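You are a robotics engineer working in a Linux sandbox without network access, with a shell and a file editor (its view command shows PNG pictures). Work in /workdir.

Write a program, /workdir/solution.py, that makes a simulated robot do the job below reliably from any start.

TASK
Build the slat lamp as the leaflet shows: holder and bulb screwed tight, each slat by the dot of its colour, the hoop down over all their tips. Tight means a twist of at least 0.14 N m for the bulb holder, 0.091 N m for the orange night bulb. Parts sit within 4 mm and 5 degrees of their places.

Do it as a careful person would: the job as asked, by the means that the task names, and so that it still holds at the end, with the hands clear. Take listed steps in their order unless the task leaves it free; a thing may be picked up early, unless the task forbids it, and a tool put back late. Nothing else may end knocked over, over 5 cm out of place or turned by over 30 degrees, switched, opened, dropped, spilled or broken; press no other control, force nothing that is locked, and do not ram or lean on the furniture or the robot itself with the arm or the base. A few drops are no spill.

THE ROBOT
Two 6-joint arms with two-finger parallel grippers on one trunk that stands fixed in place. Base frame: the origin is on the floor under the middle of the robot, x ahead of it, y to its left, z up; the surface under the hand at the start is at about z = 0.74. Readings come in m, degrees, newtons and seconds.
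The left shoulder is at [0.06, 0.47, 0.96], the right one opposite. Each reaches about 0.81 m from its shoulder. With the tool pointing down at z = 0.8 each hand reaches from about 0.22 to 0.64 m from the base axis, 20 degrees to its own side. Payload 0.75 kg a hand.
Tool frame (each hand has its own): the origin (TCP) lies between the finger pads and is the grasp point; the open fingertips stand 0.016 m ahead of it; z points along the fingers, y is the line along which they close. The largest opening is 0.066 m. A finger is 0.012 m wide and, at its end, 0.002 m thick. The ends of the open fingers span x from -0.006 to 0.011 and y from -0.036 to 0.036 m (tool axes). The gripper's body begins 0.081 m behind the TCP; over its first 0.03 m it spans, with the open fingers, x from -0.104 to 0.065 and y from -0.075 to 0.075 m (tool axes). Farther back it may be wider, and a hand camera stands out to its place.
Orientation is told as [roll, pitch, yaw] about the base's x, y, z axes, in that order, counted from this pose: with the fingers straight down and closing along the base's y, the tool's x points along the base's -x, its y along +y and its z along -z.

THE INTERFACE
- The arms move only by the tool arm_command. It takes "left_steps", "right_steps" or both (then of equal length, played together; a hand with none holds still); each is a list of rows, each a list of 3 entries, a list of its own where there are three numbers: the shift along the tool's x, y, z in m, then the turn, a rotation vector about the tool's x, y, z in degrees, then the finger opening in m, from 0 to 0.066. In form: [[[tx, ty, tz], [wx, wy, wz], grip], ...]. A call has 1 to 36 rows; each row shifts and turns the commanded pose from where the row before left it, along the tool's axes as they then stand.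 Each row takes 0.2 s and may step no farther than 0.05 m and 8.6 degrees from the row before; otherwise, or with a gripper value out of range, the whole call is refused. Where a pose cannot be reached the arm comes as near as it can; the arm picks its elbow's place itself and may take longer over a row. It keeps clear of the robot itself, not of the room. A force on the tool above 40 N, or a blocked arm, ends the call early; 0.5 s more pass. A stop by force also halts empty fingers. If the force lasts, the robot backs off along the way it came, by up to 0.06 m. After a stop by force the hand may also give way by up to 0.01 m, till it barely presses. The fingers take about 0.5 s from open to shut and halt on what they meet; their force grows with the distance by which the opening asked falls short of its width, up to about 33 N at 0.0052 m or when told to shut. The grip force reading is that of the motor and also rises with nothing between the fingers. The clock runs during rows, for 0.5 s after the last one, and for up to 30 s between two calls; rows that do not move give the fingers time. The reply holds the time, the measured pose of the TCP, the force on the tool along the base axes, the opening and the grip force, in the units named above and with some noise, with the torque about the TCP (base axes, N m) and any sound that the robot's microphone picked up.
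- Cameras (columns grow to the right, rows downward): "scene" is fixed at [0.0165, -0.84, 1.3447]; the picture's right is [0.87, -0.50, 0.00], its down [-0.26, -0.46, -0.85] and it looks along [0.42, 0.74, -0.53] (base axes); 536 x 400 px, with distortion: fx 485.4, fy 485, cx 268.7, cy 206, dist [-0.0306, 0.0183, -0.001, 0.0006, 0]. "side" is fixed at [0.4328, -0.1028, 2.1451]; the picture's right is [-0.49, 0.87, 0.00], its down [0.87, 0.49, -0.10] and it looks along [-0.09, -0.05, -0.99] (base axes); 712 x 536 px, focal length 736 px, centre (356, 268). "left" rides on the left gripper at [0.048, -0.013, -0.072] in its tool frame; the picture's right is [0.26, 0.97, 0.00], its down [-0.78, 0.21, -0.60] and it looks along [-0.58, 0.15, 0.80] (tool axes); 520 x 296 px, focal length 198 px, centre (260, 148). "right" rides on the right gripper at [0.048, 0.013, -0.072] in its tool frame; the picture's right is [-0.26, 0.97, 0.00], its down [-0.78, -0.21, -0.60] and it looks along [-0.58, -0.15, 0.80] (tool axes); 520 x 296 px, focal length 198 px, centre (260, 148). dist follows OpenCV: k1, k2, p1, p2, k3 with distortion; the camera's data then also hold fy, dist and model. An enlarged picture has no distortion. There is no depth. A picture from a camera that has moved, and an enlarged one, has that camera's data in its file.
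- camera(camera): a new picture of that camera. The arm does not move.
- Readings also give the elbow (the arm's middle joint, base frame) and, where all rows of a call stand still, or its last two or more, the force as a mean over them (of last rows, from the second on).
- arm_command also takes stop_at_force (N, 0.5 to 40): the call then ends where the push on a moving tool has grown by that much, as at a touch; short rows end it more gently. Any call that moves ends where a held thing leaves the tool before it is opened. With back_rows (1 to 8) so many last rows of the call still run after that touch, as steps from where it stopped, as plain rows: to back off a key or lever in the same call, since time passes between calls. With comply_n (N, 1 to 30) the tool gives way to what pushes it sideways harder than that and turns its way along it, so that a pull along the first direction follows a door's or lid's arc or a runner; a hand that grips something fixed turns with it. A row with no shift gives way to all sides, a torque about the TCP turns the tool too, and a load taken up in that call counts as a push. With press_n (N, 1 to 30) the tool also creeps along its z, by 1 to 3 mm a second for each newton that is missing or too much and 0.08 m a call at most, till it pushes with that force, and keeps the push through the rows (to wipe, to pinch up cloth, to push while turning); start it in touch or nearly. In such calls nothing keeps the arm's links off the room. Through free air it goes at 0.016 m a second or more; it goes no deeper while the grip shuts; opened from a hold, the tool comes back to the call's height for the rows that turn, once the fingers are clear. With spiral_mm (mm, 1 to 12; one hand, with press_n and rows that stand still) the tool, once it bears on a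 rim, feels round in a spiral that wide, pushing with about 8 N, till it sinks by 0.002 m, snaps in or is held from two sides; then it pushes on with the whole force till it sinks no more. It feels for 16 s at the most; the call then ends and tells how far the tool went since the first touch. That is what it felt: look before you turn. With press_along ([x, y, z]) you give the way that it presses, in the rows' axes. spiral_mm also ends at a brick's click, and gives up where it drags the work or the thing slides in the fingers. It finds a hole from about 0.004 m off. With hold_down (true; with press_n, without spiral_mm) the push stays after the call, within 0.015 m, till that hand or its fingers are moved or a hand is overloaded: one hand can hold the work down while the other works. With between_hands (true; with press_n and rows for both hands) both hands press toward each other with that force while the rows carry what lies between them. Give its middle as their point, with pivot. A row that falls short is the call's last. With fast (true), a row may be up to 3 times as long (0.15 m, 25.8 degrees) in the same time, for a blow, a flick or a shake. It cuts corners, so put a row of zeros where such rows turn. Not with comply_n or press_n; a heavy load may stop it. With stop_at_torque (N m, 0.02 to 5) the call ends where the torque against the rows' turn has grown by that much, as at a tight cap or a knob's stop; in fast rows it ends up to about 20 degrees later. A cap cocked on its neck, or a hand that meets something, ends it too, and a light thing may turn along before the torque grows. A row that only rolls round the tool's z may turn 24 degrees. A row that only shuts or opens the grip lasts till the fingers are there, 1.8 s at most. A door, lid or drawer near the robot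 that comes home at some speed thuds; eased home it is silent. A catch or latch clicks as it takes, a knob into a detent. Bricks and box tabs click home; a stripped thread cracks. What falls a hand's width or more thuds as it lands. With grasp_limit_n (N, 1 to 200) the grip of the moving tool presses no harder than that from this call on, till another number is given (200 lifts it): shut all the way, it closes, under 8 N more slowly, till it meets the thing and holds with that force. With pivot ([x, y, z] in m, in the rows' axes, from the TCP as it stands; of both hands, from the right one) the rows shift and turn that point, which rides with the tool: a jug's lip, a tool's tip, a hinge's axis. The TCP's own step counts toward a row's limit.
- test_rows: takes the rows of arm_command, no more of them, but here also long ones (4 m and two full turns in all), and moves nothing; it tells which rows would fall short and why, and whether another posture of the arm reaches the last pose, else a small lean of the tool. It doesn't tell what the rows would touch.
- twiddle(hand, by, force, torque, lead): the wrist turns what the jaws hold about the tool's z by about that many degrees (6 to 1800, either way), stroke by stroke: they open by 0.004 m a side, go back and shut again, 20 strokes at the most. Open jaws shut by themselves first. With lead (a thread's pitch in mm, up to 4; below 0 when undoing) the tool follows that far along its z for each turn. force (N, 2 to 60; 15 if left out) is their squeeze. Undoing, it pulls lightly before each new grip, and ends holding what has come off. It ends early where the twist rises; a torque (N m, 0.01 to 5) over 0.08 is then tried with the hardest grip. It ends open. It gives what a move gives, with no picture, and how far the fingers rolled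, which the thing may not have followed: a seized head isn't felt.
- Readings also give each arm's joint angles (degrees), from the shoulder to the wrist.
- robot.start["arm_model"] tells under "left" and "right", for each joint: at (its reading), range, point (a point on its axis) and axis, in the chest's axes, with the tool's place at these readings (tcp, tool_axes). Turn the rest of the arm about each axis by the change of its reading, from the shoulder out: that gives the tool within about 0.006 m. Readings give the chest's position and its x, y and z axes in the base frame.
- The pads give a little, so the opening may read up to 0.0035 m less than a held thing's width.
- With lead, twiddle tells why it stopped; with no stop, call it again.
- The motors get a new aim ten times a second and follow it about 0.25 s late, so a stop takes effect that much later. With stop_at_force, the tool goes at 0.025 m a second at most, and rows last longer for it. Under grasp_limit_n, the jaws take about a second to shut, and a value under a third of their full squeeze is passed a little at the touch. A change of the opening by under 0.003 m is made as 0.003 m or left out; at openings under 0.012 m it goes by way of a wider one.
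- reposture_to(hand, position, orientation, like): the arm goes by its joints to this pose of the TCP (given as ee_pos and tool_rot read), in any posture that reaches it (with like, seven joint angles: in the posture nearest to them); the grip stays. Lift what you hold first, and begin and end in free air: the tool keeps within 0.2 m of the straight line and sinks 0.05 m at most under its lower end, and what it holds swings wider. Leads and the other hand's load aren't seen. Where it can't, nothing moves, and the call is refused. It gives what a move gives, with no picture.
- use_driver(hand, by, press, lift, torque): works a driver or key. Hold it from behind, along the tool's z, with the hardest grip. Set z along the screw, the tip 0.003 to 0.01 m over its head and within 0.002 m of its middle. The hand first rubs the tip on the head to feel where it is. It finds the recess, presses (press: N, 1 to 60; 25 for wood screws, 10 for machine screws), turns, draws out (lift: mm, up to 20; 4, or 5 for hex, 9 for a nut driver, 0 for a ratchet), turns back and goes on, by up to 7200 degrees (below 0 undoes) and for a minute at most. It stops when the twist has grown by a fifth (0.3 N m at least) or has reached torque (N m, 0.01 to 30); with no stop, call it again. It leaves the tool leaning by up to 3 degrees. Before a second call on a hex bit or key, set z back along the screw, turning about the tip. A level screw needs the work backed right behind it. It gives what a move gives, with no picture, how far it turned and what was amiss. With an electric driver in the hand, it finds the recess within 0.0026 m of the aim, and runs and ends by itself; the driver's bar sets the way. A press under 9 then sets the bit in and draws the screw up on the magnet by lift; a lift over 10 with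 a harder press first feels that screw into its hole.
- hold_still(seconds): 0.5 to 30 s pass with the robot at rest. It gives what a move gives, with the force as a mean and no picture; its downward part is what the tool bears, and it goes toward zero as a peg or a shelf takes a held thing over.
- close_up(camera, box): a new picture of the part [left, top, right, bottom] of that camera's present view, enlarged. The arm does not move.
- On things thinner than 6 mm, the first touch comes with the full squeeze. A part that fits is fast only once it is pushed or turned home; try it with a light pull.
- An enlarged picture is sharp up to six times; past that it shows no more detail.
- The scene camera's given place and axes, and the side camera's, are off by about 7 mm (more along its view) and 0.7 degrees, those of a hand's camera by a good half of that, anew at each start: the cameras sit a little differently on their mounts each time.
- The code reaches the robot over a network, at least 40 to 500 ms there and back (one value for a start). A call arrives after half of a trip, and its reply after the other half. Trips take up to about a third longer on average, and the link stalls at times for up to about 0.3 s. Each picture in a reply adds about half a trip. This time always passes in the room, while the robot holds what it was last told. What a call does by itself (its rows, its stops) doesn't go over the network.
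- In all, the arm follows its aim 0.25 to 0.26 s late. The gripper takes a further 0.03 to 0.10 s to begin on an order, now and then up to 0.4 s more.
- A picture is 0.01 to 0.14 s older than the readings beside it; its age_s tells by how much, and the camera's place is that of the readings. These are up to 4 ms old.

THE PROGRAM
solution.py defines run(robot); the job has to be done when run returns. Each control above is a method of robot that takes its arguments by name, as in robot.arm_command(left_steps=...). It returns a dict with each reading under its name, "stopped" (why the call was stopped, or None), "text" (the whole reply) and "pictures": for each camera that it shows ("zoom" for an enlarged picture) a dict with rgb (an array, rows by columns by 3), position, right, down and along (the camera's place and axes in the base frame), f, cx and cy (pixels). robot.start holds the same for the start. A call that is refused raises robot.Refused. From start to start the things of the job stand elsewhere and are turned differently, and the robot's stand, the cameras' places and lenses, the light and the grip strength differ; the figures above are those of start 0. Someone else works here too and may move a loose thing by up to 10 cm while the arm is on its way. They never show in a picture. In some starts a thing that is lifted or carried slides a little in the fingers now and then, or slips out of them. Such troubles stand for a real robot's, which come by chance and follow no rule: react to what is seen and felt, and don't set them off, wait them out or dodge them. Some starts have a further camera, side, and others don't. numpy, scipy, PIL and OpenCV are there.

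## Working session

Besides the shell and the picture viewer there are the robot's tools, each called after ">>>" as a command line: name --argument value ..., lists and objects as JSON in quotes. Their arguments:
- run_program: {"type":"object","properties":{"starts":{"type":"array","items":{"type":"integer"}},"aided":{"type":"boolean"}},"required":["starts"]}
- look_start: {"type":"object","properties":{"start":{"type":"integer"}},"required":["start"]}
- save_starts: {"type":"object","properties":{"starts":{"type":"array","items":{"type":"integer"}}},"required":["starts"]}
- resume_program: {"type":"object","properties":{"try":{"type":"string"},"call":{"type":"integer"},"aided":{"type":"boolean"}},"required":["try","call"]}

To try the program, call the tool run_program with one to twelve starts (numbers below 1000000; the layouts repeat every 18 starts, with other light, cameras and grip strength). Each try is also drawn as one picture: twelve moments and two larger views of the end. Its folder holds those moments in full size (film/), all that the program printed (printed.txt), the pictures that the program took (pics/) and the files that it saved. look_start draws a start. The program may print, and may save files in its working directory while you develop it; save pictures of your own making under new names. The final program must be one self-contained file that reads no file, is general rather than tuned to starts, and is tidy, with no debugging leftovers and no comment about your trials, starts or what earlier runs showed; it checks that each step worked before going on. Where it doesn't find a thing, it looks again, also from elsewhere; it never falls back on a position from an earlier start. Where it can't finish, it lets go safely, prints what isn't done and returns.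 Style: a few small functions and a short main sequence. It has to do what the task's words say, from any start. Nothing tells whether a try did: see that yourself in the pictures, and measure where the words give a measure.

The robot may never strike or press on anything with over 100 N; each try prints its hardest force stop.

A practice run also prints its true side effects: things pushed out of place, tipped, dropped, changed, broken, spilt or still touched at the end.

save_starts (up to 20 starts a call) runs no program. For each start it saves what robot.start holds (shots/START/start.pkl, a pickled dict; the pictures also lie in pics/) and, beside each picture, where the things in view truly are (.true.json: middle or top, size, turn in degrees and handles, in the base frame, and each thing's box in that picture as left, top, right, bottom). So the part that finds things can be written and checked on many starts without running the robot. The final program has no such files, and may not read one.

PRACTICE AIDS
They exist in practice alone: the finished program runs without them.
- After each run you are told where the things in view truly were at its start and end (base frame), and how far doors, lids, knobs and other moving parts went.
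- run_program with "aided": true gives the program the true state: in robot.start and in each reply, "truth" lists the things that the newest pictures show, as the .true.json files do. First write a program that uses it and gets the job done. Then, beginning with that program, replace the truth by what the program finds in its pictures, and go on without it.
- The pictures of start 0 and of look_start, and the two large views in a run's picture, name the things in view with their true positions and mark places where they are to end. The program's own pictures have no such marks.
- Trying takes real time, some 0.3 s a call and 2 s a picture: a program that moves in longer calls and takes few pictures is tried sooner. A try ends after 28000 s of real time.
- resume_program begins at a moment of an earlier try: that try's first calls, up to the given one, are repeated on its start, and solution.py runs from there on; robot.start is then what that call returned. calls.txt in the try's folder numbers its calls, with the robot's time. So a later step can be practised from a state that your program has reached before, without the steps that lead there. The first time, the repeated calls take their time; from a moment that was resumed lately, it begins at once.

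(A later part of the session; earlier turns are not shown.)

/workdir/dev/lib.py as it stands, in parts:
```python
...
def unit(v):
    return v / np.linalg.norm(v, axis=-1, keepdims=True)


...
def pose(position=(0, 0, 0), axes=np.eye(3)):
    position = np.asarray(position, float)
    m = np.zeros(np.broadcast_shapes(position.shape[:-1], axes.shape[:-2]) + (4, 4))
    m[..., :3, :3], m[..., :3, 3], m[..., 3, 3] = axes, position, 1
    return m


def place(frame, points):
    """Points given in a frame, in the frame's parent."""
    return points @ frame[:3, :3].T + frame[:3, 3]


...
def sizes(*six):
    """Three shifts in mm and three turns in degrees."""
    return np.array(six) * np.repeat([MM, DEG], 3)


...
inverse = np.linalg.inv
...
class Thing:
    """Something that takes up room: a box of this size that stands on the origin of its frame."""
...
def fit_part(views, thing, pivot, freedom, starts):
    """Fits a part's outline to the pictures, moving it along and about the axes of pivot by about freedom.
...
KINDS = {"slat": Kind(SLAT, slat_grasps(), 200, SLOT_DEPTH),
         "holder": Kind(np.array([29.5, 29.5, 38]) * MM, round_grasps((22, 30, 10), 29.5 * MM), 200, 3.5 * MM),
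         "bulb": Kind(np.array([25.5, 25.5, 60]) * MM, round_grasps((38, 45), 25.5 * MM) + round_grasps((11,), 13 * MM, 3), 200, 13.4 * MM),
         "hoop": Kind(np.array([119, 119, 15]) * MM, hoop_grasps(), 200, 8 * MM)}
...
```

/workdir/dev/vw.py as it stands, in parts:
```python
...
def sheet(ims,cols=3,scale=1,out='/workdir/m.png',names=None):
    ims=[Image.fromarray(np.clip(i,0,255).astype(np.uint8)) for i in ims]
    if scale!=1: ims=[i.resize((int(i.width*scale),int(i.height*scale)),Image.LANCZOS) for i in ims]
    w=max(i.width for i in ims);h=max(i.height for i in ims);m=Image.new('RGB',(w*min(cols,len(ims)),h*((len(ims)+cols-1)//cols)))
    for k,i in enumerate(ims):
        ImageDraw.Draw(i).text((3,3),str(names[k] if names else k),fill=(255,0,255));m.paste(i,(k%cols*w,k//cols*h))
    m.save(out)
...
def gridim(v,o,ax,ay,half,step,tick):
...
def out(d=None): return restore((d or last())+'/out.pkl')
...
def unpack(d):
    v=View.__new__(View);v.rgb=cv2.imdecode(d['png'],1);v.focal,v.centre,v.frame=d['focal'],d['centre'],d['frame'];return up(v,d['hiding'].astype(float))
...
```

```bash
cd /workdir; cat src/60_look.py src/65_find.py src/70_handle.py src/80_build.py
```

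```text
# ---------------------------------------------------------------- the room: getting about and looking

class Room:
    """The arms, and all that is known of where things are."""

    def __init__(self, robot):
        self.arms = [Arm(robot, "right"), Arm(robot, "left")]
        self.lamp = self.board = None  # the lamp's base stands in stops on a board, and both can shift
        self.dot_colours = None
        self.parts = []

    def other(self, arm):
        return self.arms[arm is self.arms[0]]

    def things(self):
        if self.board is None:
            return [Thing("all that stands about", pose([0.6, 0, TABLE_Z]), (2, 3, 0.18))]
        return fixtures(self.board) + self.parts

    def obstacles(self, arm):
        return [thing for thing in self.things() if thing is not arm.load] + self.other(arm).body()

    def hiding(self, subject, arms=None):
        """Balls that fill what may hide a thing: the other parts, the woodwork and the hands."""
        things = [thing for thing in self.things() if thing is not subject and thing.size.max() < 0.3 and thing.name != "plate"]
        hands = [place_balls(arm.tool(), hand_balls(arm.read("width"))) for arm in arms or self.arms]
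        return np.concatenate(hands + [place_balls(thing.frame, thing.balls) for thing in things])

    def ground(self, point):
        """The height of what a thing would lie on at this point."""
        return max(thing.corners[:, 2].max() for thing in fixtures(self.board)
                   if thing.name in ("table", "mat", "disc") and thing.distances(np.r_[point[:2], thing.middle[2]]) < 0)

    def gap(self, thing, frame):
        """How far a thing at this frame would be from all else but the table and the mat."""
        balls = place_balls(frame, thing.balls)
        return min((other.distances(balls[:, :3]) - balls[:, 3]).min() for other in self.things()
                   if other is not thing and other.name not in ("table", "mat"))

    def move_lamp(self, lamp):
        shift = pose((lamp - self.lamp)[:3, 3] * [1, 1, 0])
        for part in self.parts:
            if all(part is not arm.load for arm in self.arms):
                part.frame = (lamp @ inverse(self.lamp) if part.on_lamp else shift) @ part.frame
        self.lamp, self.board = lamp, shift @ self.board


def go(room, arm, tool):
    """Brings a hand to a frame by a free way, halting once shortly before it to learn the sag there."""
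    *corners, end = find_route(arm, arm.solve(tool), room.obstacles(arm), arm.balls())
    for corner in corners:
        arm.swing(corner)
    distance = np.linalg.norm((arm.tool() - tool)[:3, 3]) + 0.1 * abs(end - arm.goal).max()
    if distance > 90 * MM and gaps(arm, end[None], room.obstacles(arm), arm.balls()) < 25 * MM:
        arm.swing(end + (arm.goal - end) * 55 * MM / distance)
    arm.swing(end)


def park(room, arm):
    if not arm.parked:
        go(room, arm, pose([0.3, arm.read_shoulder[1, 3], 1.05], downward(0.0)))
        arm.parked = True


def travel(room, arm, tool):
    """Brings a hand to a frame, with the other one out of the way unless it holds something."""
    if room.other(arm).load is None:
        park(room, room.other(arm))
    go(room, arm, tool)


def vantages(arm, point, distances):
    """Tool frames within reach that aim the hand's camera at a point, and the directions from it to the camera."""
    bearing, tilt, spin, distance = np.array(list(itertools.product(
        range(0, 360, 20), range(5, 80, 12), range(0, 360, 30), distances))).T
    gaze = about(2, bearing * DEG) @ about(1, np.pi - tilt * DEG) @ about(2, spin * DEG)
    axes = gaze @ about(1, 22 * DEG)
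    tools = pose(point - distance[:, None] * gaze[:, :, 2] - axes @ arm.mount[:3, 3], axes)
    possible = arm.reaches(tools, REACH - 8 * MM)
    return tools[possible], -gaze[possible, :, 2], distance[possible]


def sees(arm, tool, points, hiding):
    """Which of the points the hand's camera would see with the tool at a frame."""
    camera = tool @ arm.mount
    balls = np.r_[hiding, place_balls(tool, hand_balls(arm.read("width")))]
    return arm.lens.shows(arm.lens.pixels(points, camera), 5) & in_sight(camera[:3, 3], points, balls)


def find_vantage(room, arms, points, subject, wish):
    """The arm and tool frame that see the points best; wish gives the cost of each direction to look from."""
    best = (np.inf, None, None)
    for arm in arms:
        tools, directions, distances = vantages(arm, points.mean(0), (0.18, 0.24, 0.31, 0.39))
        q, hiding = arm.solve(tools), room.hiding(subject, [room.other(arm)])
        costs = wish(directions) + 6 * distances + 0.15 * abs(q - arm.goal).sum(1) + 0.5 * arm.parked
        things = room.obstacles(arm) + [CLUTTER]
        order = np.argsort(costs)[:1000]
        for k in order[gaps(arm, q[order], things, arm.balls()) > 18 * MM]:
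            if costs[k] < best[0]:
                cost = costs[k] + 8 * np.mean(~sees(arm, tools[k], points, hiding))
                best = min(best, (cost, arm, tools[k]), key=lambda choice: choice[0])
    if best[1] is None:
        raise Trouble("there is no place to look from")
    return best[1:]


def padded(points, margin):
    return (points[:, None] + margin * np.r_[np.eye(3), -np.eye(3)]).reshape(-1, 3)


def look(room, arm, points, subject=None):
    """An enlarged picture of the points that knows what may hide the subject in it."""
    view = arm.look(points)
    balls = room.hiding(subject)
    depth = (balls[:, :3] - view.frame[:3, 3]) @ view.frame[:3, 2]
    view.hiding = balls[(depth > 0) & view.shows(view.pixels(balls[:, :3]), -(view.focal * balls[:, 3] / depth)[:, None])]
    return view


def look_from(room, arms, points, subject, wish, margin=20 * MM):
    arm, tool = find_vantage(room, arms, points, subject, wish)
    travel(room, arm, tool)
    return look(room, arm, padded(points, margin), subject)


def see_lamp(room, arm):
    """The frame of the lamp's base by those of its dots that this hand's camera sees from where it is."""
    dots = dots_of(room.lamp)
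    shown = sees(arm, arm.tool(), dots, room.hiding(None))
    if shown.sum() >= 3:
        view = arm.look(padded(dots[shown], 12 * MM))
        numbers, pixels = find_dots(view, room.lamp, 5 * MM)
        if len(numbers) >= 3:
            level = pose(np.r_[room.lamp[:2, 3], DISC_Z], about(2, rotvec(room.lamp[:3, :3])[2]))
            return fit_lamp(view, level, numbers, pixels, sizes(3, 3, 2, 0.4, 0.4, 1))
    return room.lamp


# ---------------------------------------------------------------- finding things

def find_lamp(room):
    """Looks down on the table from one spot after another until the ring of slots shows."""
    for x, y in itertools.product((0.36, 0.28, 0.42), (-0.16, 0.16, -0.36, 0.36)):
        arm = room.arms[y > 0]
        travel(room, arm, pose([x, y, 1.03], downward(0.0, 15 * DEG)))
        middle = np.array([x + 0.08, y, DISC_Z])
        view = arm.look(padded(middle[None], 0.26))
        score, pixels = find_slot_ring(view, middle, 0.2)
        if score > 0.35:
            ray = view.frame[:3, :3] @ np.r_[(pixels.mean(0) - view.centre) / view.focal, 1]
            lamp = pose(view.frame[:3, 3] + ray * (DISC_Z - view.frame[2, 3]) / ray[2])
            if sight_lamp(arm.look(padded(dots_of(lamp), 30 * MM)), lamp, 30 * MM):
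                room.lamp = room.board = lamp
                return arm
    raise Trouble("the lamp's base is nowhere to be seen")


def calibrate(room, arm, loose):
    """Looks at the base's dots in postures as unlike as can be, from afar at first, and fits the arm's errors to them."""
    tried = [arm.goal]
    for count, distances, margin in ((4, (0.28, 0.34, 0.42), 50 * MM), (13, (0.16, 0.2, 0.26, 0.33), 22 * MM)):
        room.parts = [Thing("slats", room.lamp @ pose([-0.012, y, 0]), (0.28, 0.03 + margin, 0.08 + margin)) for y in (-0.155, 0.155)]
        q = arm.solve(vantages(arm, room.lamp[:3, 3], distances)[0])
        q = q[(gaps(arm, q, room.things() + [CLUTTER], arm.balls()) > margin - MM) & (abs(q[:, 3:]) < np.array([70, 115, 155]) * DEG).all(1)]
        while len(arm.sightings) < count and len(tried) < count + 10:
            unlike = np.linalg.norm((q[:, None] - tried) * [3, 1.5, 1.5, 2, 2, 1], axis=2).min(1)
            tried.append(q[(unlike - 0.35 * abs(q - arm.goal).sum(1)).argmax()])
            search = 70 * MM if len(arm.sightings) < 2 else 20 * MM
            travel(room, arm, arm.tool(tried[-1]))
            view = arm.look(padded(dots_of(room.lamp), search))
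            if dots := sight_lamp(view, room.lamp, search):
                arm.sightings.append((view, *dots))
                room.lamp = room.board = arm.calibrate(room.lamp, loose)
        if len(arm.sightings) < count - 2:
            raise Trouble(f"the {arm.side} hand's camera does not see the lamp's base well enough")


def name_colours(samples):
    """Sorts twelve things, each given by some of its pixels, into three of each of the slats' colours."""
    names = SLAT_COLOURS * 3
    scores = np.array([np.median(hue(colours), axis=0) for colours in samples]) @ unit(np.array([HUES[name] for name in names])).T
    return [names[k] for k in linear_sum_assignment(scores, maximize=True)[1]]


def read_dots(room, arm):
    seen = [view.colours(view.pixels(dots_of(room.lamp))[None], view.smooth)[0] for view, _, _ in arm.sightings]
    room.dot_colours = name_colours(np.swapaxes(seen, 0, 1))


def refit(thing, views, starts=1):
    """Corrects the frame of a thing at rest by its outline in pictures, and tells whether it is there."""
    if thing.name == "slat" and thing.frame[2, 2] > 0.95:
        pivot, freedom = thing.frame, sizes(1.5, 1.5, 0.3, 1.5, 0.7, 1)
    else:
        pivot, freedom = pose(thing.middle), sizes(4, 4, 0.5, 0.5, 0.5, 6)
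    return fit_part(views, thing, pivot, freedom, starts) > CLEAR


def find_slats(room):
    """Sees each of the slats in the two racks, and its colour."""
    room.parts = [Thing("slat", room.board @ pose([x, y, MAT_Z - DISC_Z], about(2, np.pi / 2)), SLAT)
                  for x in np.arange(6) * 0.046 - 0.127 for y in (-0.155, 0.155)]
    seen = {}
    for bearing, side in itertools.product((225, 135, 250, 110, 200, 160), (0, 1)):
        if unseen := [slat for slat in room.parts[side::2] if slat not in seen]:
            way = unit(heading(bearing * DEG) + 0.8 * Z)
            points = np.array([place(slat.frame, Z * z) for slat in unseen for z in (0.03, 0.08, 0.13)])
            view = look_from(room, room.arms, points, None, lambda ways: -8 * ways @ way)
            for slat in unseen:
                view.hiding = room.hiding(slat)
                if len(paint(view, "slat", slat.frame)) > 12 and refit(slat, [view], 3):
                    seen[slat] = paint(view, "slat", slat.frame)
    if len(seen) < 12:
        raise Trouble("not all the slats stand in the racks")
    for slat, colour in zip(seen, name_colours(seen.values())):
        slat.colour = colour


def resting(thing, spot, count=24):
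    """Frames in which a thing can rest on a spot."""
    if thing.name == "hoop":
        return pose(spot)[None]
    lying = pointing(heading(np.arange(count) * 2 * np.pi / count)) @ about(2, np.pi / 2 * (thing.name == "slat"))
    return pose(spot + Z * thing.size.min() / 2, lying) @ pose(-Z * thing.size / 2)


def suspects(room, thing, view, spot, half):
    """Frames at which a picture seems to show the thing, the clearest first."""
    frames = resting(thing, spot, 48 if thing.name == "slat" else 24)
    if thing.name == "holder":
        frames = np.r_[frames[:12], [pose(spot - 4 * MM * Z)]]
    found, middles = [], []
    for frame in scan(view, thing, frames, half):
        trial = Thing(thing.name, frame, thing.size, thing.colour)
        if len(middles) < 8 and sum(np.linalg.norm(trial.middle - middle) < 25 * MM for middle in middles) < 2:
            middles.append(trial.middle)
            way = trial.middle - view.frame[:3, 3]
            trial.frame = shifted(frame, way / way[2] * (room.ground(trial.middle) - trial.corners[:, 2].min()))
            if len(paint(view, thing.name, trial.frame)) > 12 and (thing.name == "slat" or room.gap(thing, trial.frame) > -12 * MM):
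                found.append((fit_part([view], trial, pose(trial.middle), sizes(3, 3, 2, 1, 1, 8), 2), trial.frame))
    return [frame for score, frame in sorted(found, key=lambda fit: -fit[0]) if score > CLEAR]


def socket_evidence(view, frame):
    """Above zero if the picture puts the holder's wide socket at its frame's far end and the narrow hole at the near one."""
    evidence = 0
    for end, height in ((1, 38), (-1, 0)):
        facing = end * frame[:3, 2] @ unit(view.frame[:3, 3] - place(frame, height * MM * Z))
        inner, outer = (np.median(view.colours(view.pixels(place(frame, lathe((height, r))))[None])) for r in (6.5, 12))
        evidence += end * max(facing - 0.2, 0) * (0.7 - inner / outer)
    return evidence


def examine(room, thing):
    """Looks at a thing closely from two sides, corrects its frame, and tells whether it is there."""
    along = thing.frame[:3, 2] if abs(thing.frame[2, 2]) < 0.7 else Y
    aside = np.cross(along, Z) * (0.3 if thing.name == "holder" else 2)
    views = []
    for way in (unit(along + aside) + Z, Z - unit(along + aside)):
        views.append(look_from(room, room.arms, thing.corners, thing, lambda ways: -8 * ways @ unit(way), 18 * MM))
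    if fit_part(views, thing, pose(thing.middle), sizes(3, 3, 4, 4, 4, 5), 8) < CLEAR:
        return False
    if thing.name == "holder" and sum(socket_evidence(view, thing.frame) for view in views) < 0:
        thing.frame = thing.frame @ pose(Z * thing.size, about(1, np.pi))
    return True


def locate(room, thing):
    """Searches the table for a loose thing, outward from where it was thought to be."""
    start, half = thing.middle, 0.14
    unseen = np.array(list(itertools.product(np.arange(0.24, 0.72, 0.02), np.arange(-0.86, 0.7, 0.02), [MAT_Z])))
    unseen = unseen[np.linalg.norm(unseen - start, axis=1).argsort()]
    for _ in range(24):
        near = unseen[np.linalg.norm(unseen - unseen[0], axis=1) < 0.09]
        view = look_from(room, room.arms, near[::3], thing, lambda ways: -8 * ways[:, 2], 35 * MM)
        for thing.frame in suspects(room, thing, view, near.mean(0), half)[:2]:
            if examine(room, thing):
                return
        seen = view.sees(padded(unseen[1:], 25 * MM)).reshape(-1, 6).all(1)
        unseen = unseen[1:][~seen | (abs(unseen[1:] - near.mean(0)).max(1) > half)]
    raise Trouble(f"the {thing.colour} {thing.name} is nowhere to be seen")


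def find_part(room, name, colour, x, y):
    """Finds one of the parts that lie loose, beginning the search at a spot beside the base."""
    room.parts.append(Thing(name, room.board @ pose([x, y, MAT_Z - DISC_Z]), KINDS[name].size, colour))
    locate(room, room.parts[-1])
    return room.parts[-1]


# ---------------------------------------------------------------- taking and putting

def descend(arm, tool, heights):
    """Brings the open fingers down to a frame by way of some heights over it, and tells whether they got there."""
    for height in heights:
        arm.settle()
        arm.slide(shifted(tool, height * MM * Z))
    return any(arm.steer(tool)[2] < limit * MM for limit in (1.5, 2, 3))


def take(room, thing, move):
    """Grips a thing and lifts it, after a last look at it."""
    arm, thing.frame = move.arm, move.source
    arm.opening = move.grasp.opening
    travel(room, arm, shifted(thing.frame @ move.grasp.tool, LIFT * Z))
    if not refit(thing, [look(room, arm, padded(thing.corners, 8 * MM), thing)], 4):
        raise Trouble(f"the {thing.name} is not where it was")
    tool = thing.frame @ move.grasp.tool
    if not descend(arm, tool, (21, 12, 5)):
        raise Trouble(f"the fingers met something over the {thing.name}")
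    if abs(arm.grip(0, grasp_limit_n=KINDS[thing.name].force) + 1.2 * MM - move.grasp.width) > 1.6 * MM:
        raise Trouble(f"the fingers missed the {thing.name}")
    off = inverse(arm.tool()) @ tool
    arm.load, arm.hold = thing, pose(off[:3, 3] * [1, 0, 1], about(1, rotvec(off[:3, :3])[1])) @ inverse(move.grasp.tool)
    arm.opening, thing.on_lamp = 0, False
    arm.rise()


def measure_load(room, arm, watched):
    """Finds how the thing sits in the fingers: with this hand's camera, or if watched with the other's."""
    thing, watcher = arm.load, room.other(arm)
    if watched:
        across = arm.tool()[:3, 1]
        points = np.r_[place(thing.frame, FOOT), [thing.middle]]
        view = look_from(room, [watcher], points, thing, lambda ways: 4 * (1 - abs(ways @ across)))
        view.frame = room.lamp @ inverse(see_lamp(room, watcher)) @ view.frame
        park(room, watcher)
    else:
        view = look(room, arm, padded(thing.corners[::2] if thing.name == "slat" else thing.corners, 12 * MM), thing)
    seen = fit_part([view], thing, arm.tool() @ pose(np.array([3, 0, 9]) * MM), sizes(1.5, 0.4, 1.5, 0.6, 2.5, 0.6), 8) > CLEAR
    arm.hold = inverse(arm.tool()) @ thing.frame
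    return seen


def staging(room, arm, target):
    """Where to wait with the load beside its target, and whether the hand's own camera sees enough of it there."""
    sideways = np.array([0, 20, -20, 35, -35]) * MM
    frames = shifted(target, LIFT * Z + sideways[:, None] * target[:3, 1])
    tools = frames @ inverse(arm.hold)
    hiding = room.hiding(arm.load, [room.other(arm)])
    seen = np.array([arm.load.name != "slat" or sees(arm, tool, place(frame, FOOT), hiding).all() for tool, frame in zip(tools, frames)])
    room_left = np.minimum(gaps(arm, arm.solve(tools), room.obstacles(arm), arm.balls()), 11 * MM)
    best = np.argmax(room_left + 5 * MM * seen - abs(sideways) / 50 - ~arm.reaches(tools))
    return tools[best], seen[best]


def lower(arm, target, entry):
    """Lines the load up over the rim of its place, lowers it in, and tells whether it went all the way."""
    arm.slide(shifted(target, (entry + 10 * MM) * Z) @ inverse(arm.hold))
    for height in np.array([7, 4.5, 3, 2.5, 2]) * MM:
        miss = arm.steer(shifted(target, (entry + height) * Z), arm.hold)
        if miss[2] + height < 5.5 * MM and np.linalg.norm(miss[:2]) < (0.9 if entry else 3) * MM:
            break
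    heights = np.r_[np.arange(entry - 2.5 * MM, 0, -6 * MM), -2 * MM, -5 * MM]
    for height in heights:
        above = height + arm.steer(shifted(target, height * Z), arm.hold, free=height == heights[0])[2]
        if above > height + 5 * MM or above < 0.5 * MM:
            break
    return above < 1.6 * MM + entry / 5


def put(room, move, entry):
    """Sets the load down at the move's target and lets go, once it has gone all the way there."""
    arm, thing, on_lamp = move.arm, move.arm.load, inverse(room.lamp) @ move.target
    for attempt in range(6):
        tool, seen = staging(room, arm, room.lamp @ on_lamp)
        travel(room, arm, tool)
        if entry:
            room.move_lamp(see_lamp(room, arm))
        measure_load(room, arm, watched=not seen or attempt % 3 == 2)
        if lower(arm, room.lamp @ on_lamp, entry):
            arm.grip(move.grasp.opening)
            arm.load, thing.frame = None, room.lamp @ on_lamp
            arm.rise()
            return
        arm.rise(LIFT + move.target[2, 3] - thing.frame[2, 3])
    raise Trouble(f"the {thing.name} does not go into its place")


# ---------------------------------------------------------------- the steps of the job

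def rests(room, thing):
    """Frames in which the thing can be laid on the mat clear of all else, to be taken anew."""
    spots = place(room.board, np.array([(x, y, MAT_Z - DISC_Z) for x in (-0.11, -0.03, 0.05) for y in (-0.31, -0.245, 0.245, 0.31)]))
    frames = np.concatenate([resting(thing, spot, 12) for spot in spots])
    if thing.name == "hoop":
        frames = np.concatenate([likenesses("hoop", frame)[::2] for frame in frames])
    return np.array([frame for frame in frames if room.gap(thing, frame) > 8 * MM])


def bring(room, thing, on_lamp):
    """Moves a part to a frame on the lamp, by way of the mat where one grasp will not do."""
    for _ in range(8):
        target = room.lamp @ on_lamp
        move = plan_move(room.arms, thing, target, room.things())
        if move.cost > 25 and not (thing.name == "slat" and thing.frame[2, 2] > 0.95 and move.cost < np.inf):
            move = plan_move(room.arms, thing, target, room.things(), rests(room, thing))
        if move.cost == np.inf:
            raise Trouble(f"the {thing.name} cannot be reached")
        home = np.linalg.norm((move.target - target)[:3, 3]) < MM
        take(room, thing, move)
        put(room, move, KINDS[thing.name].entry if home else 0)
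        if home:
            thing.on_lamp = True
            return
    raise Trouble(f"the {thing.name} did not get to its place")


def screw(room, thing, seat, twist, force):
    """Turns a part down onto its thread, stroke by stroke, until it takes clearly more than the twist."""
    tools = pose(place(room.lamp, Z * (seat + thing.size[2] - 3 * MM)), downward(np.arange(72) * 5 * DEG))
    arm = next(arm for arm in room.arms if arm.reaches(shifted(tools, 40 * MM * Z)).any())
    tool = tools[abs(arm.solve(tools)[:, 5] + 130 * DEG).argmin()]
    arm.opening = opening = thing.size[0] + 13 * MM
    travel(room, arm, shifted(tool, 40 * MM * Z))
    room.move_lamp(see_lamp(room, arm))
    tool[:2, 3] = room.lamp[:2, 3]
    descend(arm, tool, (28, 14, 6))
    readings = []
    for stroke in range(9):
        if arm.grip(0, grasp_limit_n=force + 3 * max(stroke - 4, 0)) < thing.size[0] - 4 * MM:
            break
        for _ in range(22):
            arm.follow([arm.goal + np.array([0, 0, 0, 0, 0, 12]) * DEG], rest=2)
            readings.append(arm.read("wrist_torque")[2])
            if readings[-1] > np.median(readings + [0.05] * 3) + twist + 0.08:
                arm.grip(opening)
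                arm.rise(35 * MM)
                thing.frame = room.lamp @ pose(seat * Z)
                return
        arm.grip(opening)
        arm.follow(arm.goal - np.outer(np.arange(1, 13), [0, 0, 0, 0, 0, 22 * DEG]))
        arm.steer(tool)
    raise Trouble(f"the {thing.name} does not get tight")


def choose_slat(room, slot):
    """The slat for this slot that leaves the best ones for the later slots of its colour."""
    free = [part for part in room.parts if part.colour == room.dot_colours[slot] and not part.on_lamp]
    things, costs = room.things(), []
    for later in SLOT_ORDER[SLOT_ORDER.index(slot):]:
        target = room.lamp @ slot_frame(later)
        if room.dot_colours[later] == room.dot_colours[slot]:
            costs.append([min(plan_move(room.arms, slat, target, things).cost, 70 - 10 * len(costs)) for slat in free])
        things = things + [Thing("slat", target, SLAT)]
    return free[linear_sum_assignment(np.square(costs))[1][0]]
```

```bash
cd /workdir; cat mk.sh dev/t.py dev/t_hp.py dev/trace.py dev/rec.py dev/vw.py dev/ed.py; cat dev/lib.py | head -60
```

```text
#!/bin/sh
# usage: mk.sh [test files]  -> development build; mk.sh final -> plain build
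cd /workdir
if [ "$1" = final ]; then cat src/*.py > solution.py; else cat src/*.py dev/trace.py "$@" dev/rec.py > solution.py; fi
(cat src/*.py; echo "run=globals().get('run')"; cat dev/rec.py) > dev/lib.py
python3 -m py_compile solution.py
def run(robot):
    room=Room(robot)
    for arm in room.arms: arm.rise(5*MM)
    first=find_lamp(room)
    for arm in (first,room.other(first)): calibrate(room,arm,arm is first)
    read_dots(room,first);find_slats(room)
    print(_f(room.lamp[:3,3]/MM),''.join(c[0] for c in room.dot_colours),''.join(p.colour[0] for p in room.parts),_call())
    H,B,O=find_part(room,'holder','cream',-.04,-.31),find_part(room,'bulb','orange',.04,-.31),find_part(room,'hoop','brown',0,.3)
    checkpoint('found',room)
    bring(room,H,pose(6.5*MM*Z));screw(room,H,0,.14,20);checkpoint('holder',room)
    bring(room,B,pose(24.6*MM*Z));screw(room,B,.021,.091,14);checkpoint('bulb',room)
    for slot in SLOT_ORDER:
        bring(room,choose_slat(room,slot),slot_frame(slot));save(f'ck_slat{slot}',room)
    for arm in room.arms: park(room,arm)
    checkpoint('slats',room)
def fix(room,robot):
    for arm in room.arms:
        if 'left_ee_pos' in robot.start: arm.reply=robot.start
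        if not hasattr(arm,'slack'):
            arm.goal=arm.joints();arm.slack=arm.drive*arm.friction(arm.goal);arm.sag=np.zeros(6);arm.command=links(arm.read_shoulder,arm.goal+arm.slack)[2]
def run(robot):
    room=restore('/workdir/runs/032_start133/ck_slats.pkl');fix(room,robot)
    O=room.parts[-1];V=[]
    tips=np.array([place(room.lamp@slot_frame(k),SLAT*Z) for k in range(12)])
    for way in (Z,unit(Z-X),unit(Z-Y),unit(.3*Z-X)):
        V.append(_pack(look_from(room,room.arms[:1],tips,None,lambda w:-8*w@way)))
    move=plan_move(room.arms,O,room.lamp@pose(101*MM*Z),room.things());print(move.cost)
    take(room,O,move);arm=move.arm
    V.append(_pack(look(room,arm,padded(O.corners,10*MM),O)))
    measure_load(room,arm,False)
    checkpoint('held',room)
    tool=pose([0.42,0.2*np.sign(arm.read_shoulder[1,3]),1.0],downward(0.,0.))
    for k,ax in enumerate((downward(0.,-80*DEG),)):
        pass
    # show the underside to the other hand
    best=None
    for yaw in range(0,360,30):
      for lean in (-80,-60,60,80):
        for roll in (-60,0,60):
          t=pose([0.42,0.12*np.sign(arm.read_shoulder[1,3]),1.1],downward(yaw*DEG,lean*DEG,roll*DEG))
          if arm.reaches(t):
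            n=-(t@arm.hold)[:3,2];s=n@unit(np.array([-.3,-np.sign(arm.read_shoulder[1,3]),.5]))
            if best is None or s>best[0]: best=(s,t,n)
    print(best[0],best[2]);travel(room,arm,best[1])
    for way in (best[2],unit(best[2]+.6*Z),unit(best[2]-.6*X)):
        V.append(_pack(look_from(room,[room.other(arm)],O.corners,O,lambda w:-12*w@way,5*MM)))
    OUT.append(('views',V,O.frame,room.lamp))
import time as _t
VERB=1
def _call(): return REC.base+len(REC.log)
def _wrap(name,post):
    f=globals()[name]
    def g(*a,**k):
        t=_t.process_time()
        try: r=f(*a,**k)
        except Trouble as e: print(f'  !{name}@{_call()}: {e}');raise
        post(r,_t.process_time()-t,*a,**k);return r
    globals()[name]=g
def _f(v,d=1): return '['+' '.join(f'{x:.{d}f}' for x in np.ravel(v))+']'
_fit=fit_part
def fit_part(views,thing,pivot,freedom,starts):
    f0=thing.frame;r=_fit(views,thing,pivot,freedom,starts);d=inverse(f0)@thing.frame
    if starts!=2 or r>CLEAR: OUT.append(('fit',thing.name,[_pack(v) for v in views],f0,thing.frame,r,pivot,freedom,_call(),thing.colour))
    if VERB>0 and starts>3: print(f' #{len(OUT)-1} c{r:.2f}',_f(np.r_[d[:3,3]/MM,rotvec(d[:3,:3])/DEG]),end='')
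    return r
def _pack(v):
    if not hasattr(v,'packed'): v.packed=cv2.imencode('.png',v.rgb)[1]
    return dict(png=v.packed,focal=v.focal,centre=v.centre,frame=v.frame,hiding=v.hiding.astype(np.float32))
_wrap('plan_move',lambda r,t,*a,**k: t>3 and print(f' plan {t:.0f}s',end=''))
_wrap('find_route',lambda r,t,*a,**k: t>3 and print(f' route {t:.0f}s',end=''))
_take=take
def take(room,thing,move):
    T=move.source@move.grasp.tool
    print(f'\n@{_call()} take {thing.name} {thing.colour or ""} {_f((thing.middle-room.lamp[:3,3])/MM,0)} {move.arm.side[0]} cost {move.cost:.0f} lean {np.degrees(np.arcsin(-move.grasp.tool[2,0])):.0f} w{move.grasp.width/MM:.0f} ->{_f((move.target-room.lamp)[:3,3]/MM,0)}',end='')
    _take(room,thing,move);print(f' w{move.arm.read("width")/MM:.1f}',end='')
_ml=Room.move_lamp
def _move_lamp(s,l):
    d=inverse(s.lamp)@l;print(' lamp',_f(np.r_[d[:3,3]/MM,rotvec(d[:3,:3])/DEG]),end='');_ml(s,l)
Room.move_lamp=_move_lamp
_S=[];_snd=Arm.send
def _send(s,*a,**k):
    try: _snd(s,*a,**k)
    finally:
        if _S and _S[0] is not None: _S.append(((s.tool()@(s.hold if s.load else np.eye(4))-_S[0])[:3,3])/MM)
Arm.send=_send
_lower=lower
def lower(arm,target,entry):
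    _S[:]=[target];r=_lower(arm,target,entry);print('\n    low',r,''.join(_f(m) for m in _S[1:]),end='');del _S[:];return r
_desc=descend
def descend(arm,tool,h):
    _S[:]=[tool];r=_desc(arm,tool,h);print('\n    desc',r,''.join(_f(m) for m in _S[1:]),end='');del _S[:];return r
_meas=measure_load
def measure_load(room,arm,watched):
    print('\n    watch' if watched else '\n    own',end='');return _meas(room,arm,watched)
_screw=screw
def screw(room,thing,*a):
    n=len(REC.log)
    try: _screw(room,thing,*a)
    finally:
        t=[d['right_wrist_torque'][2] for _,k,d in REC.log[n:] if len(k.get('right_steps',[]))==3 and abs(k['right_steps'][0][1][2])>5]
        print(f'\n screw {len(t)*12} deg, med {np.median(t):.2f}',_f(t[-8:],2),end='')

_se=socket_evidence
def socket_evidence(v,f):
    r=_se(v,f);print(f' ev{r:.2f}',end='');return r
_loc=locate
def locate(room,thing):
    print(f'\n@{_call()} locate {thing.name}',end='');_loc(room,thing);print(' ->',_f((thing.middle-room.board[:3,3])/MM,0),_f(thing.frame[:3,2],2),end='')
import pickle as _pk, time as _tm, traceback as _tb
np.set_printoptions(precision=2,suppress=True,linewidth=190)
class Rec:
    def __init__(s,r): s._r=r; s.start=r.start; s.Refused=r.Refused; s.log=[]; s.base=0
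    def __reduce__(s): return (int,())
    def __getattr__(s,n):
        f=getattr(s._r,n)
        def g(**k):
            try: o=f(**k)
            except s.Refused as e: s.log.append((n,k,str(e))); raise
            d=dict(o)
            if d.get('pictures'):
                d['pictures']={c:{**p,'rgb':cv2.imencode('.png',np.ascontiguousarray(p['rgb']))[1]} for c,p in o['pictures'].items()}
            s.log.append((n,k,d))
            if o.get('stopped'): print('   [stopped at call',s.base+len(s.log),n,o['stopped'],']')
            return o
        return g
def _flat(o,memo):
    if o is REC: return ('__robot__',)
    if type(o).__module__==Rec.__module__ and not isinstance(o,type):
        if id(o) not in memo:
            memo[id(o)]=None; memo[id(o)]=(type(o).__name__,_flat(o.__dict__,memo))
        return ('__obj__',id(o))
    if isinstance(o,dict): return {k:_flat(v,memo) for k,v in o.items()}
    if isinstance(o,(list,tuple)): return type(o)(_flat(v,memo) for v in o)
    return o
def save(name,o):
    memo={};f=_flat(o,memo);_pk.dump((REC.base+len(REC.log),f,memo),open(name+'.pkl','wb'))
def checkpoint(name,o):
    save('ck_'+name,o);print('checkpoint',name,'call',REC.base+len(REC.log))
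def restore(path):
    n,f,memo=_pk.load(open(path,'rb'));objs={k:globals()[v[0]].__new__(globals()[v[0]]) for k,v in memo.items()}
    def un(o):
        if isinstance(o,tuple) and len(o) and isinstance(o[0],str):
            if o[0]=='__robot__': return REC
            if o[0]=='__obj__': return objs[o[1]]
        if isinstance(o,dict): return {k:un(v) for k,v in o.items()}
        if isinstance(o,(list,tuple)): return type(o)(un(v) for v in o)
        return o
    for k,v in memo.items(): objs[k].__dict__=un(v[1])
    if REC is not None: REC.base=n
    return un(f)
REC=None;OUT=[]
_run=run
def run(robot):
    r=Rec(robot); globals()['REC']=r
    try: _run(r)
    except Exception as e:
        tb=_tb.extract_tb(e.__traceback__);print('\nCRASH',repr(e),[f'{t.name}:{t.lineno}' for t in tb[-4:]])
    finally:
        _pk.dump((r.start,r.log),open('log.pkl','wb'));save('out',OUT)
import sys,pickle,glob
from lib import *
from PIL import Image, ImageDraw
np.set_printoptions(precision=2,suppress=True,linewidth=190)
def last(pat='*'): return sorted(glob.glob('/workdir/runs/'+pat))[-1]
def loadviews(d):
    out=[]
    for n,dd in pickle.load(open(d+'/views.pkl','rb')):
        v=View.__new__(View);v.__dict__=dd;out.append((n,v))
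    return out
def sheet(ims,cols=3,scale=1,out='/workdir/m.png',names=None):
    ims=[Image.fromarray(np.clip(i,0,255).astype(np.uint8)) for i in ims]
    if scale!=1: ims=[i.resize((int(i.width*scale),int(i.height*scale)),Image.LANCZOS) for i in ims]
    w=max(i.width for i in ims);h=max(i.height for i in ims);m=Image.new('RGB',(w*min(cols,len(ims)),h*((len(ims)+cols-1)//cols)))
    for k,i in enumerate(ims):
        ImageDraw.Draw(i).text((3,3),str(names[k] if names else k),fill=(255,0,255));m.paste(i,(k%cols*w,k//cols*h))
    m.save(out)
def draw(v,lines,im=None,col=(255,0,255),closed=False):
    im=np.ascontiguousarray(v.rgb.copy()) if im is None else im
    for P in lines:
        u=np.clip((v.pixels(np.array(P,float))-0.5)*16,-1e6,1e6).astype(np.int32);cv2.polylines(im,[u],closed,col,1,cv2.LINE_AA,4)
    return im
def gridim(v,o,ax,ay,half,step,tick):
    a=np.arange(-half,half+1e-9,step);P=o+a[None,:,None]*ax+a[:,None,None]*ay
    im=np.ascontiguousarray(v.colours(v.pixels(P)).astype(np.uint8));n=len(a);ov=im.copy()
    for t in np.arange(-int(half/tick),int(half/tick)+1):
        i=int(round((half+t*tick)/step));c=(255,0,0) if t==0 else (0,100,255)
        cv2.line(ov,(i,0),(i,n),c,1);cv2.line(ov,(0,i),(n,i),c,1)
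    im=cv2.addWeighted(im,.7,ov,.3,0)
    for t in np.arange(-int(half/tick),int(half/tick)+1):
        i=int(round((half+t*tick)/step));cv2.putText(im,f'{t*tick*1e3:.0f}',(i-6,n-3),0,0.33,(255,0,0));cv2.putText(im,f'{t*tick*1e3:.0f}',(0,i+3),0,0.33,(255,0,0))
    return im
def startviews(s):
    d=pickle.load(open(f'/workdir/shots/{s}/start.pkl','rb'));import json
    T={}
    for c in d['pictures']:
        for t in json.load(open(f'/workdir/shots/{s}/pics/000_{c}.true.json'))['things']: T[t['name']]=t
    return {c:View(p,camera_frame(p)) for c,p in d['pictures'].items()},T
def ray(v,u): return v.frame[:3,:3]@np.r_[(np.array(u)-v.centre)/v.focal,1]
def tri(*vu):
    A=0;b=0
    for v,u in vu:
        d=unit(ray(v,u));M=np.eye(3)-np.outer(d,d);A=A+M;b=b+M@v.frame[:3,3]
    return np.linalg.solve(A,b)
def onz(v,u,z):
    d=ray(v,u);return v.frame[:3,3]+d*(z-v.frame[2,3])/d[2]
import lib
class W: pass
lib.W=W
def out(d=None): return restore((d or last())+'/out.pkl')
def layout(s):
    import json
    d=pickle.load(open(f'/workdir/shots/{s}/start.pkl','rb'));T={}
    for c in d['pictures']:
        for t in json.load(open(f'/workdir/shots/{s}/pics/000_{c}.true.json'))['things']: T[t['name']]=t
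    class Rb: start=d
    return Rb,T
def up(v,hiding=None):
    v.smooth=cv2.GaussianBlur(v.rgb,(0,0),0.8);v.hiding=np.zeros((0,4)) if hiding is None else hiding;return v
def wballs(T,b): return np.c_[place(T,b[:,:3]),b[:,3]]
def show(v,name,frame,im=None,col=(255,0,255)):
    im=np.ascontiguousarray(v.rgb.copy()) if im is None else im
    P,N,m=outline(v,name,frame)
    for u in v.pixels(P): cv2.circle(im,tuple(((u-0.5)*16).astype(int)),12,col,-1,cv2.LINE_AA,4)
    return im
def lying(c,az,length):
    z=heading(np.array(az*DEG));return pose(np.array(c)-z*length/2,np.array([Z,np.cross(z,Z),z]).T)
def unpack(d):
    v=View.__new__(View);v.rgb=cv2.imdecode(d['png'],1);v.focal,v.centre,v.frame=d['focal'],d['centre'],d['frame'];return up(v,d['hiding'].astype(float))
def fitim(o,k=0,im=None):
    v=unpack(o[2][k]);im=show(v,o[1],o[3],im,col=(0,255,255));return show(v,o[1],o[4],im)
def fits(ids,d=None,cols=3,scale=1):
    O=out(d);L=[(i,k) for i in ids for k in range(len(O[i][2]))]
    sheet([fitim(O[i],k) for i,k in L],cols,scale,names=[f'#{i} c{O[i][5]:.2f}' for i,k in L])
def sub(f,a,b):
    f='/workdir/'+f;s=open(f).read();assert s.count(a)==1,(f,a,s.count(a));open(f,'w').write(s.replace(a,b))
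def between(f,a,b,new):
    f='/workdir/'+f;s=open(f).read();i=s.index(a);j=s.index(b,i) if b else len(s);open(f,'w').write(s[:i]+new+s[j:])
"""Builds the slat lamp: holder, bulb, twelve slats and the hoop, in the leaflet's order.

The arms' readings are some degrees off, so each arm first calibrates itself on the dots of the
lamp's base. After that every part is measured in the hand cameras before it is taken, while it is
held and once it is placed. Lengths are in metres, angles in radians, places in the base frame.
"""
import itertools
from collections import namedtuple
from functools import cached_property

import cv2
import numpy as np
from scipy.ndimage import gaussian_filter
from scipy.optimize import least_squares, linear_sum_assignment
from scipy.sparse.csgraph import dijkstra
from scipy.spatial.transform import Rotation
from scipy.special import softmax

MM, DEG = 0.001, np.pi / 180
X, Y, Z = np.eye(3)

# The kit.
TABLE_Z, MAT_Z, RACK_Z, DISC_Z = 0.740, 0.751, 0.766, 0.781
DOT_RING, DOT_RADIUS, SLOT_RING = 57 * MM, 4.3 * MM, 48 * MM
SLOT_ANGLES, SLOT_DEPTH = np.arange(12) * 30 * DEG, 16 * MM
SLOT_ORDER = (0, 1, 11, 2, 3, 4, 8, 9, 10, 5, 6, 7)  # as in the leaflet: far, left, right, near
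SLAT, FOOT = np.array([18, 3, 125]) * MM, np.array([[-9, 0, 0], [9, 0, 0]]) * MM
SLAT_COLOURS = ("red", "yellow", "green", "blue")
HUES = {"red": (1, 0.5), "yellow": (0.3, 2.2), "green": (-0.55, 0.85), "blue": (-0.35, -0.2),  # as hue() gives them
        "cream": (0.07, 0.22), "orange": (0.36, 0.9), "brown": (0.35, 0.33)}

# The arms.
UPPER_ARM, FOREARM, HAND, REACH = 0.30594, 0.3, 0.1997, 0.602
JOINT_LOW = np.array([-170, -178, 0, -170, 12, -171]) * DEG
JOINT_HIGH = np.array([170, -12, 143, 170, 122, 171]) * DEG
FRICTION = np.array([0.12, 0.4, 0.2, 0.09, 0.14, 0.05]) * DEG  # how far each joint trails its command
WIDE, LIFT = 66 * MM, 28 * MM
CLEAR = 0.42  # how clearly a part has to show


class Trouble(Exception):
    """A step that did not work."""


# ---------------------------------------------------------------- geometry

def unit(v):
    return v / np.linalg.norm(v, axis=-1, keepdims=True)


def turn(rotvec):
    return Rotation.from_rotvec(rotvec).as_matrix()


def rotvec(matrix):
    return Rotation.from_matrix(matrix).as_rotvec()


def about(axis, angle):
    """Rotation matrices about the x, y or z axis (0, 1, 2), for one angle or an array of them."""
```

```bash
cd /workdir/dev; rm -f ../m.png; cat > q.py <<'E'
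from vw import *
O=out('/workdir/runs/035_start133');_,V,F,L=O[-1]
V=[unpack(v) for v in V]
print([v.rgb.shape for v in V]);print(F,L)
sheet([v.rgb for v in V],3)
E
python3 q.py
```

```text
[(296, 520, 3), (296, 520, 3), (296, 520, 3), (296, 520, 3), (296, 520, 3), (296, 520, 3), (296, 520, 3), (296, 520, 3)]
[[ 0.16 -0.86  0.48  0.46]
 [ 0.01  0.49  0.87  0.08]
 [-0.99 -0.13  0.09  1.1 ]
 [ 0.    0.    0.    1.  ]] [[ 1.   -0.   -0.    0.4 ]
 [ 0.    1.    0.   -0.03]
 [ 0.   -0.    1.    0.78]
 [ 0.    0.    0.    1.  ]]
```

View /workdir/m.png

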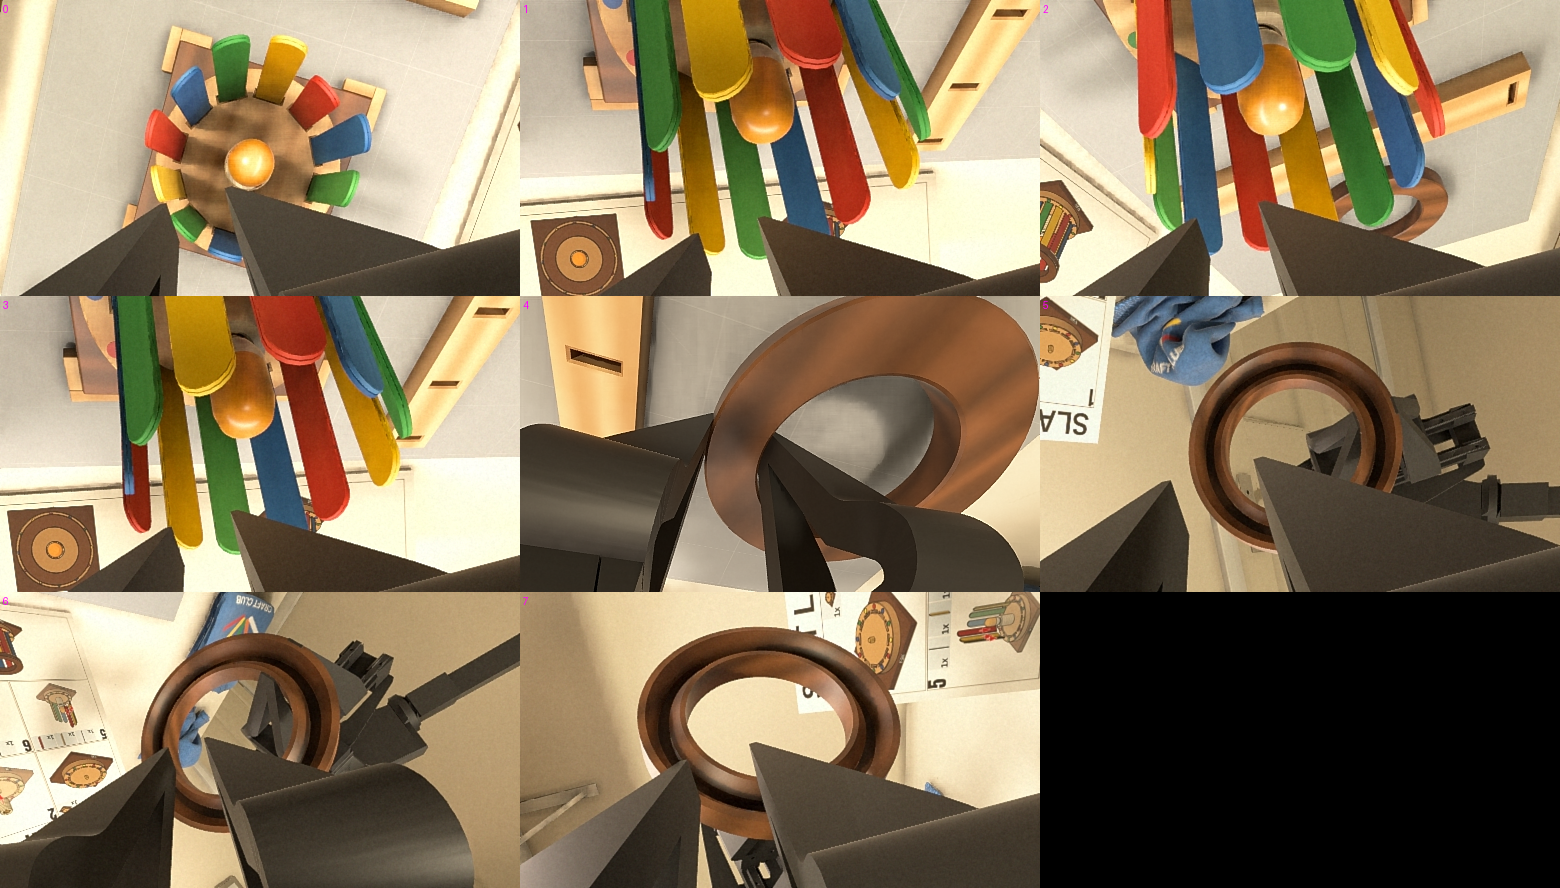

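```bash
cd /workdir/dev; rm -f ../m.png; cat > q.py <<'E'
from vw import *
O=out('/workdir/runs/035_start133');_,V,F,L=O[-1]
V=[unpack(v) for v in V]
th=Thing('hoop',F,KINDS['hoop'].size,'brown')
for v in V[5:]: v.hiding=v.hiding
print(fit_part(V[5:],th,pose(th.middle),sizes(3,3,3,2,2,2),8), (inverse(F)@th.frame))
F=th.frame
ims=[]
for v in V[5:]:
    print(np.degrees(np.arccos(unit(v.frame[:3,3]-F[:3,3])@-F[:3,2])), place(inverse(F),v.frame[:3,3]))
    im=gridim(v,F[:3,3],F[:3,0],F[:3,1],0.066,0.0002,0.01)
    ims.append(np.clip((im/255.)**0.6*255,0,255))
sheet(ims,3)
E
python3 q.py
```

```text
0.7793576903523093 [[ 1.    0.   -0.01  0.  ]
 [-0.    1.   -0.    0.  ]
 [ 0.01  0.    1.    0.  ]
 [ 0.    0.    0.    1.  ]]
18.50775832177126 [-0.12 -0.01 -0.36]
30.179162328027786 [-0.08 -0.01 -0.15]
46.05202322184708 [-0.09  0.14 -0.16]
```

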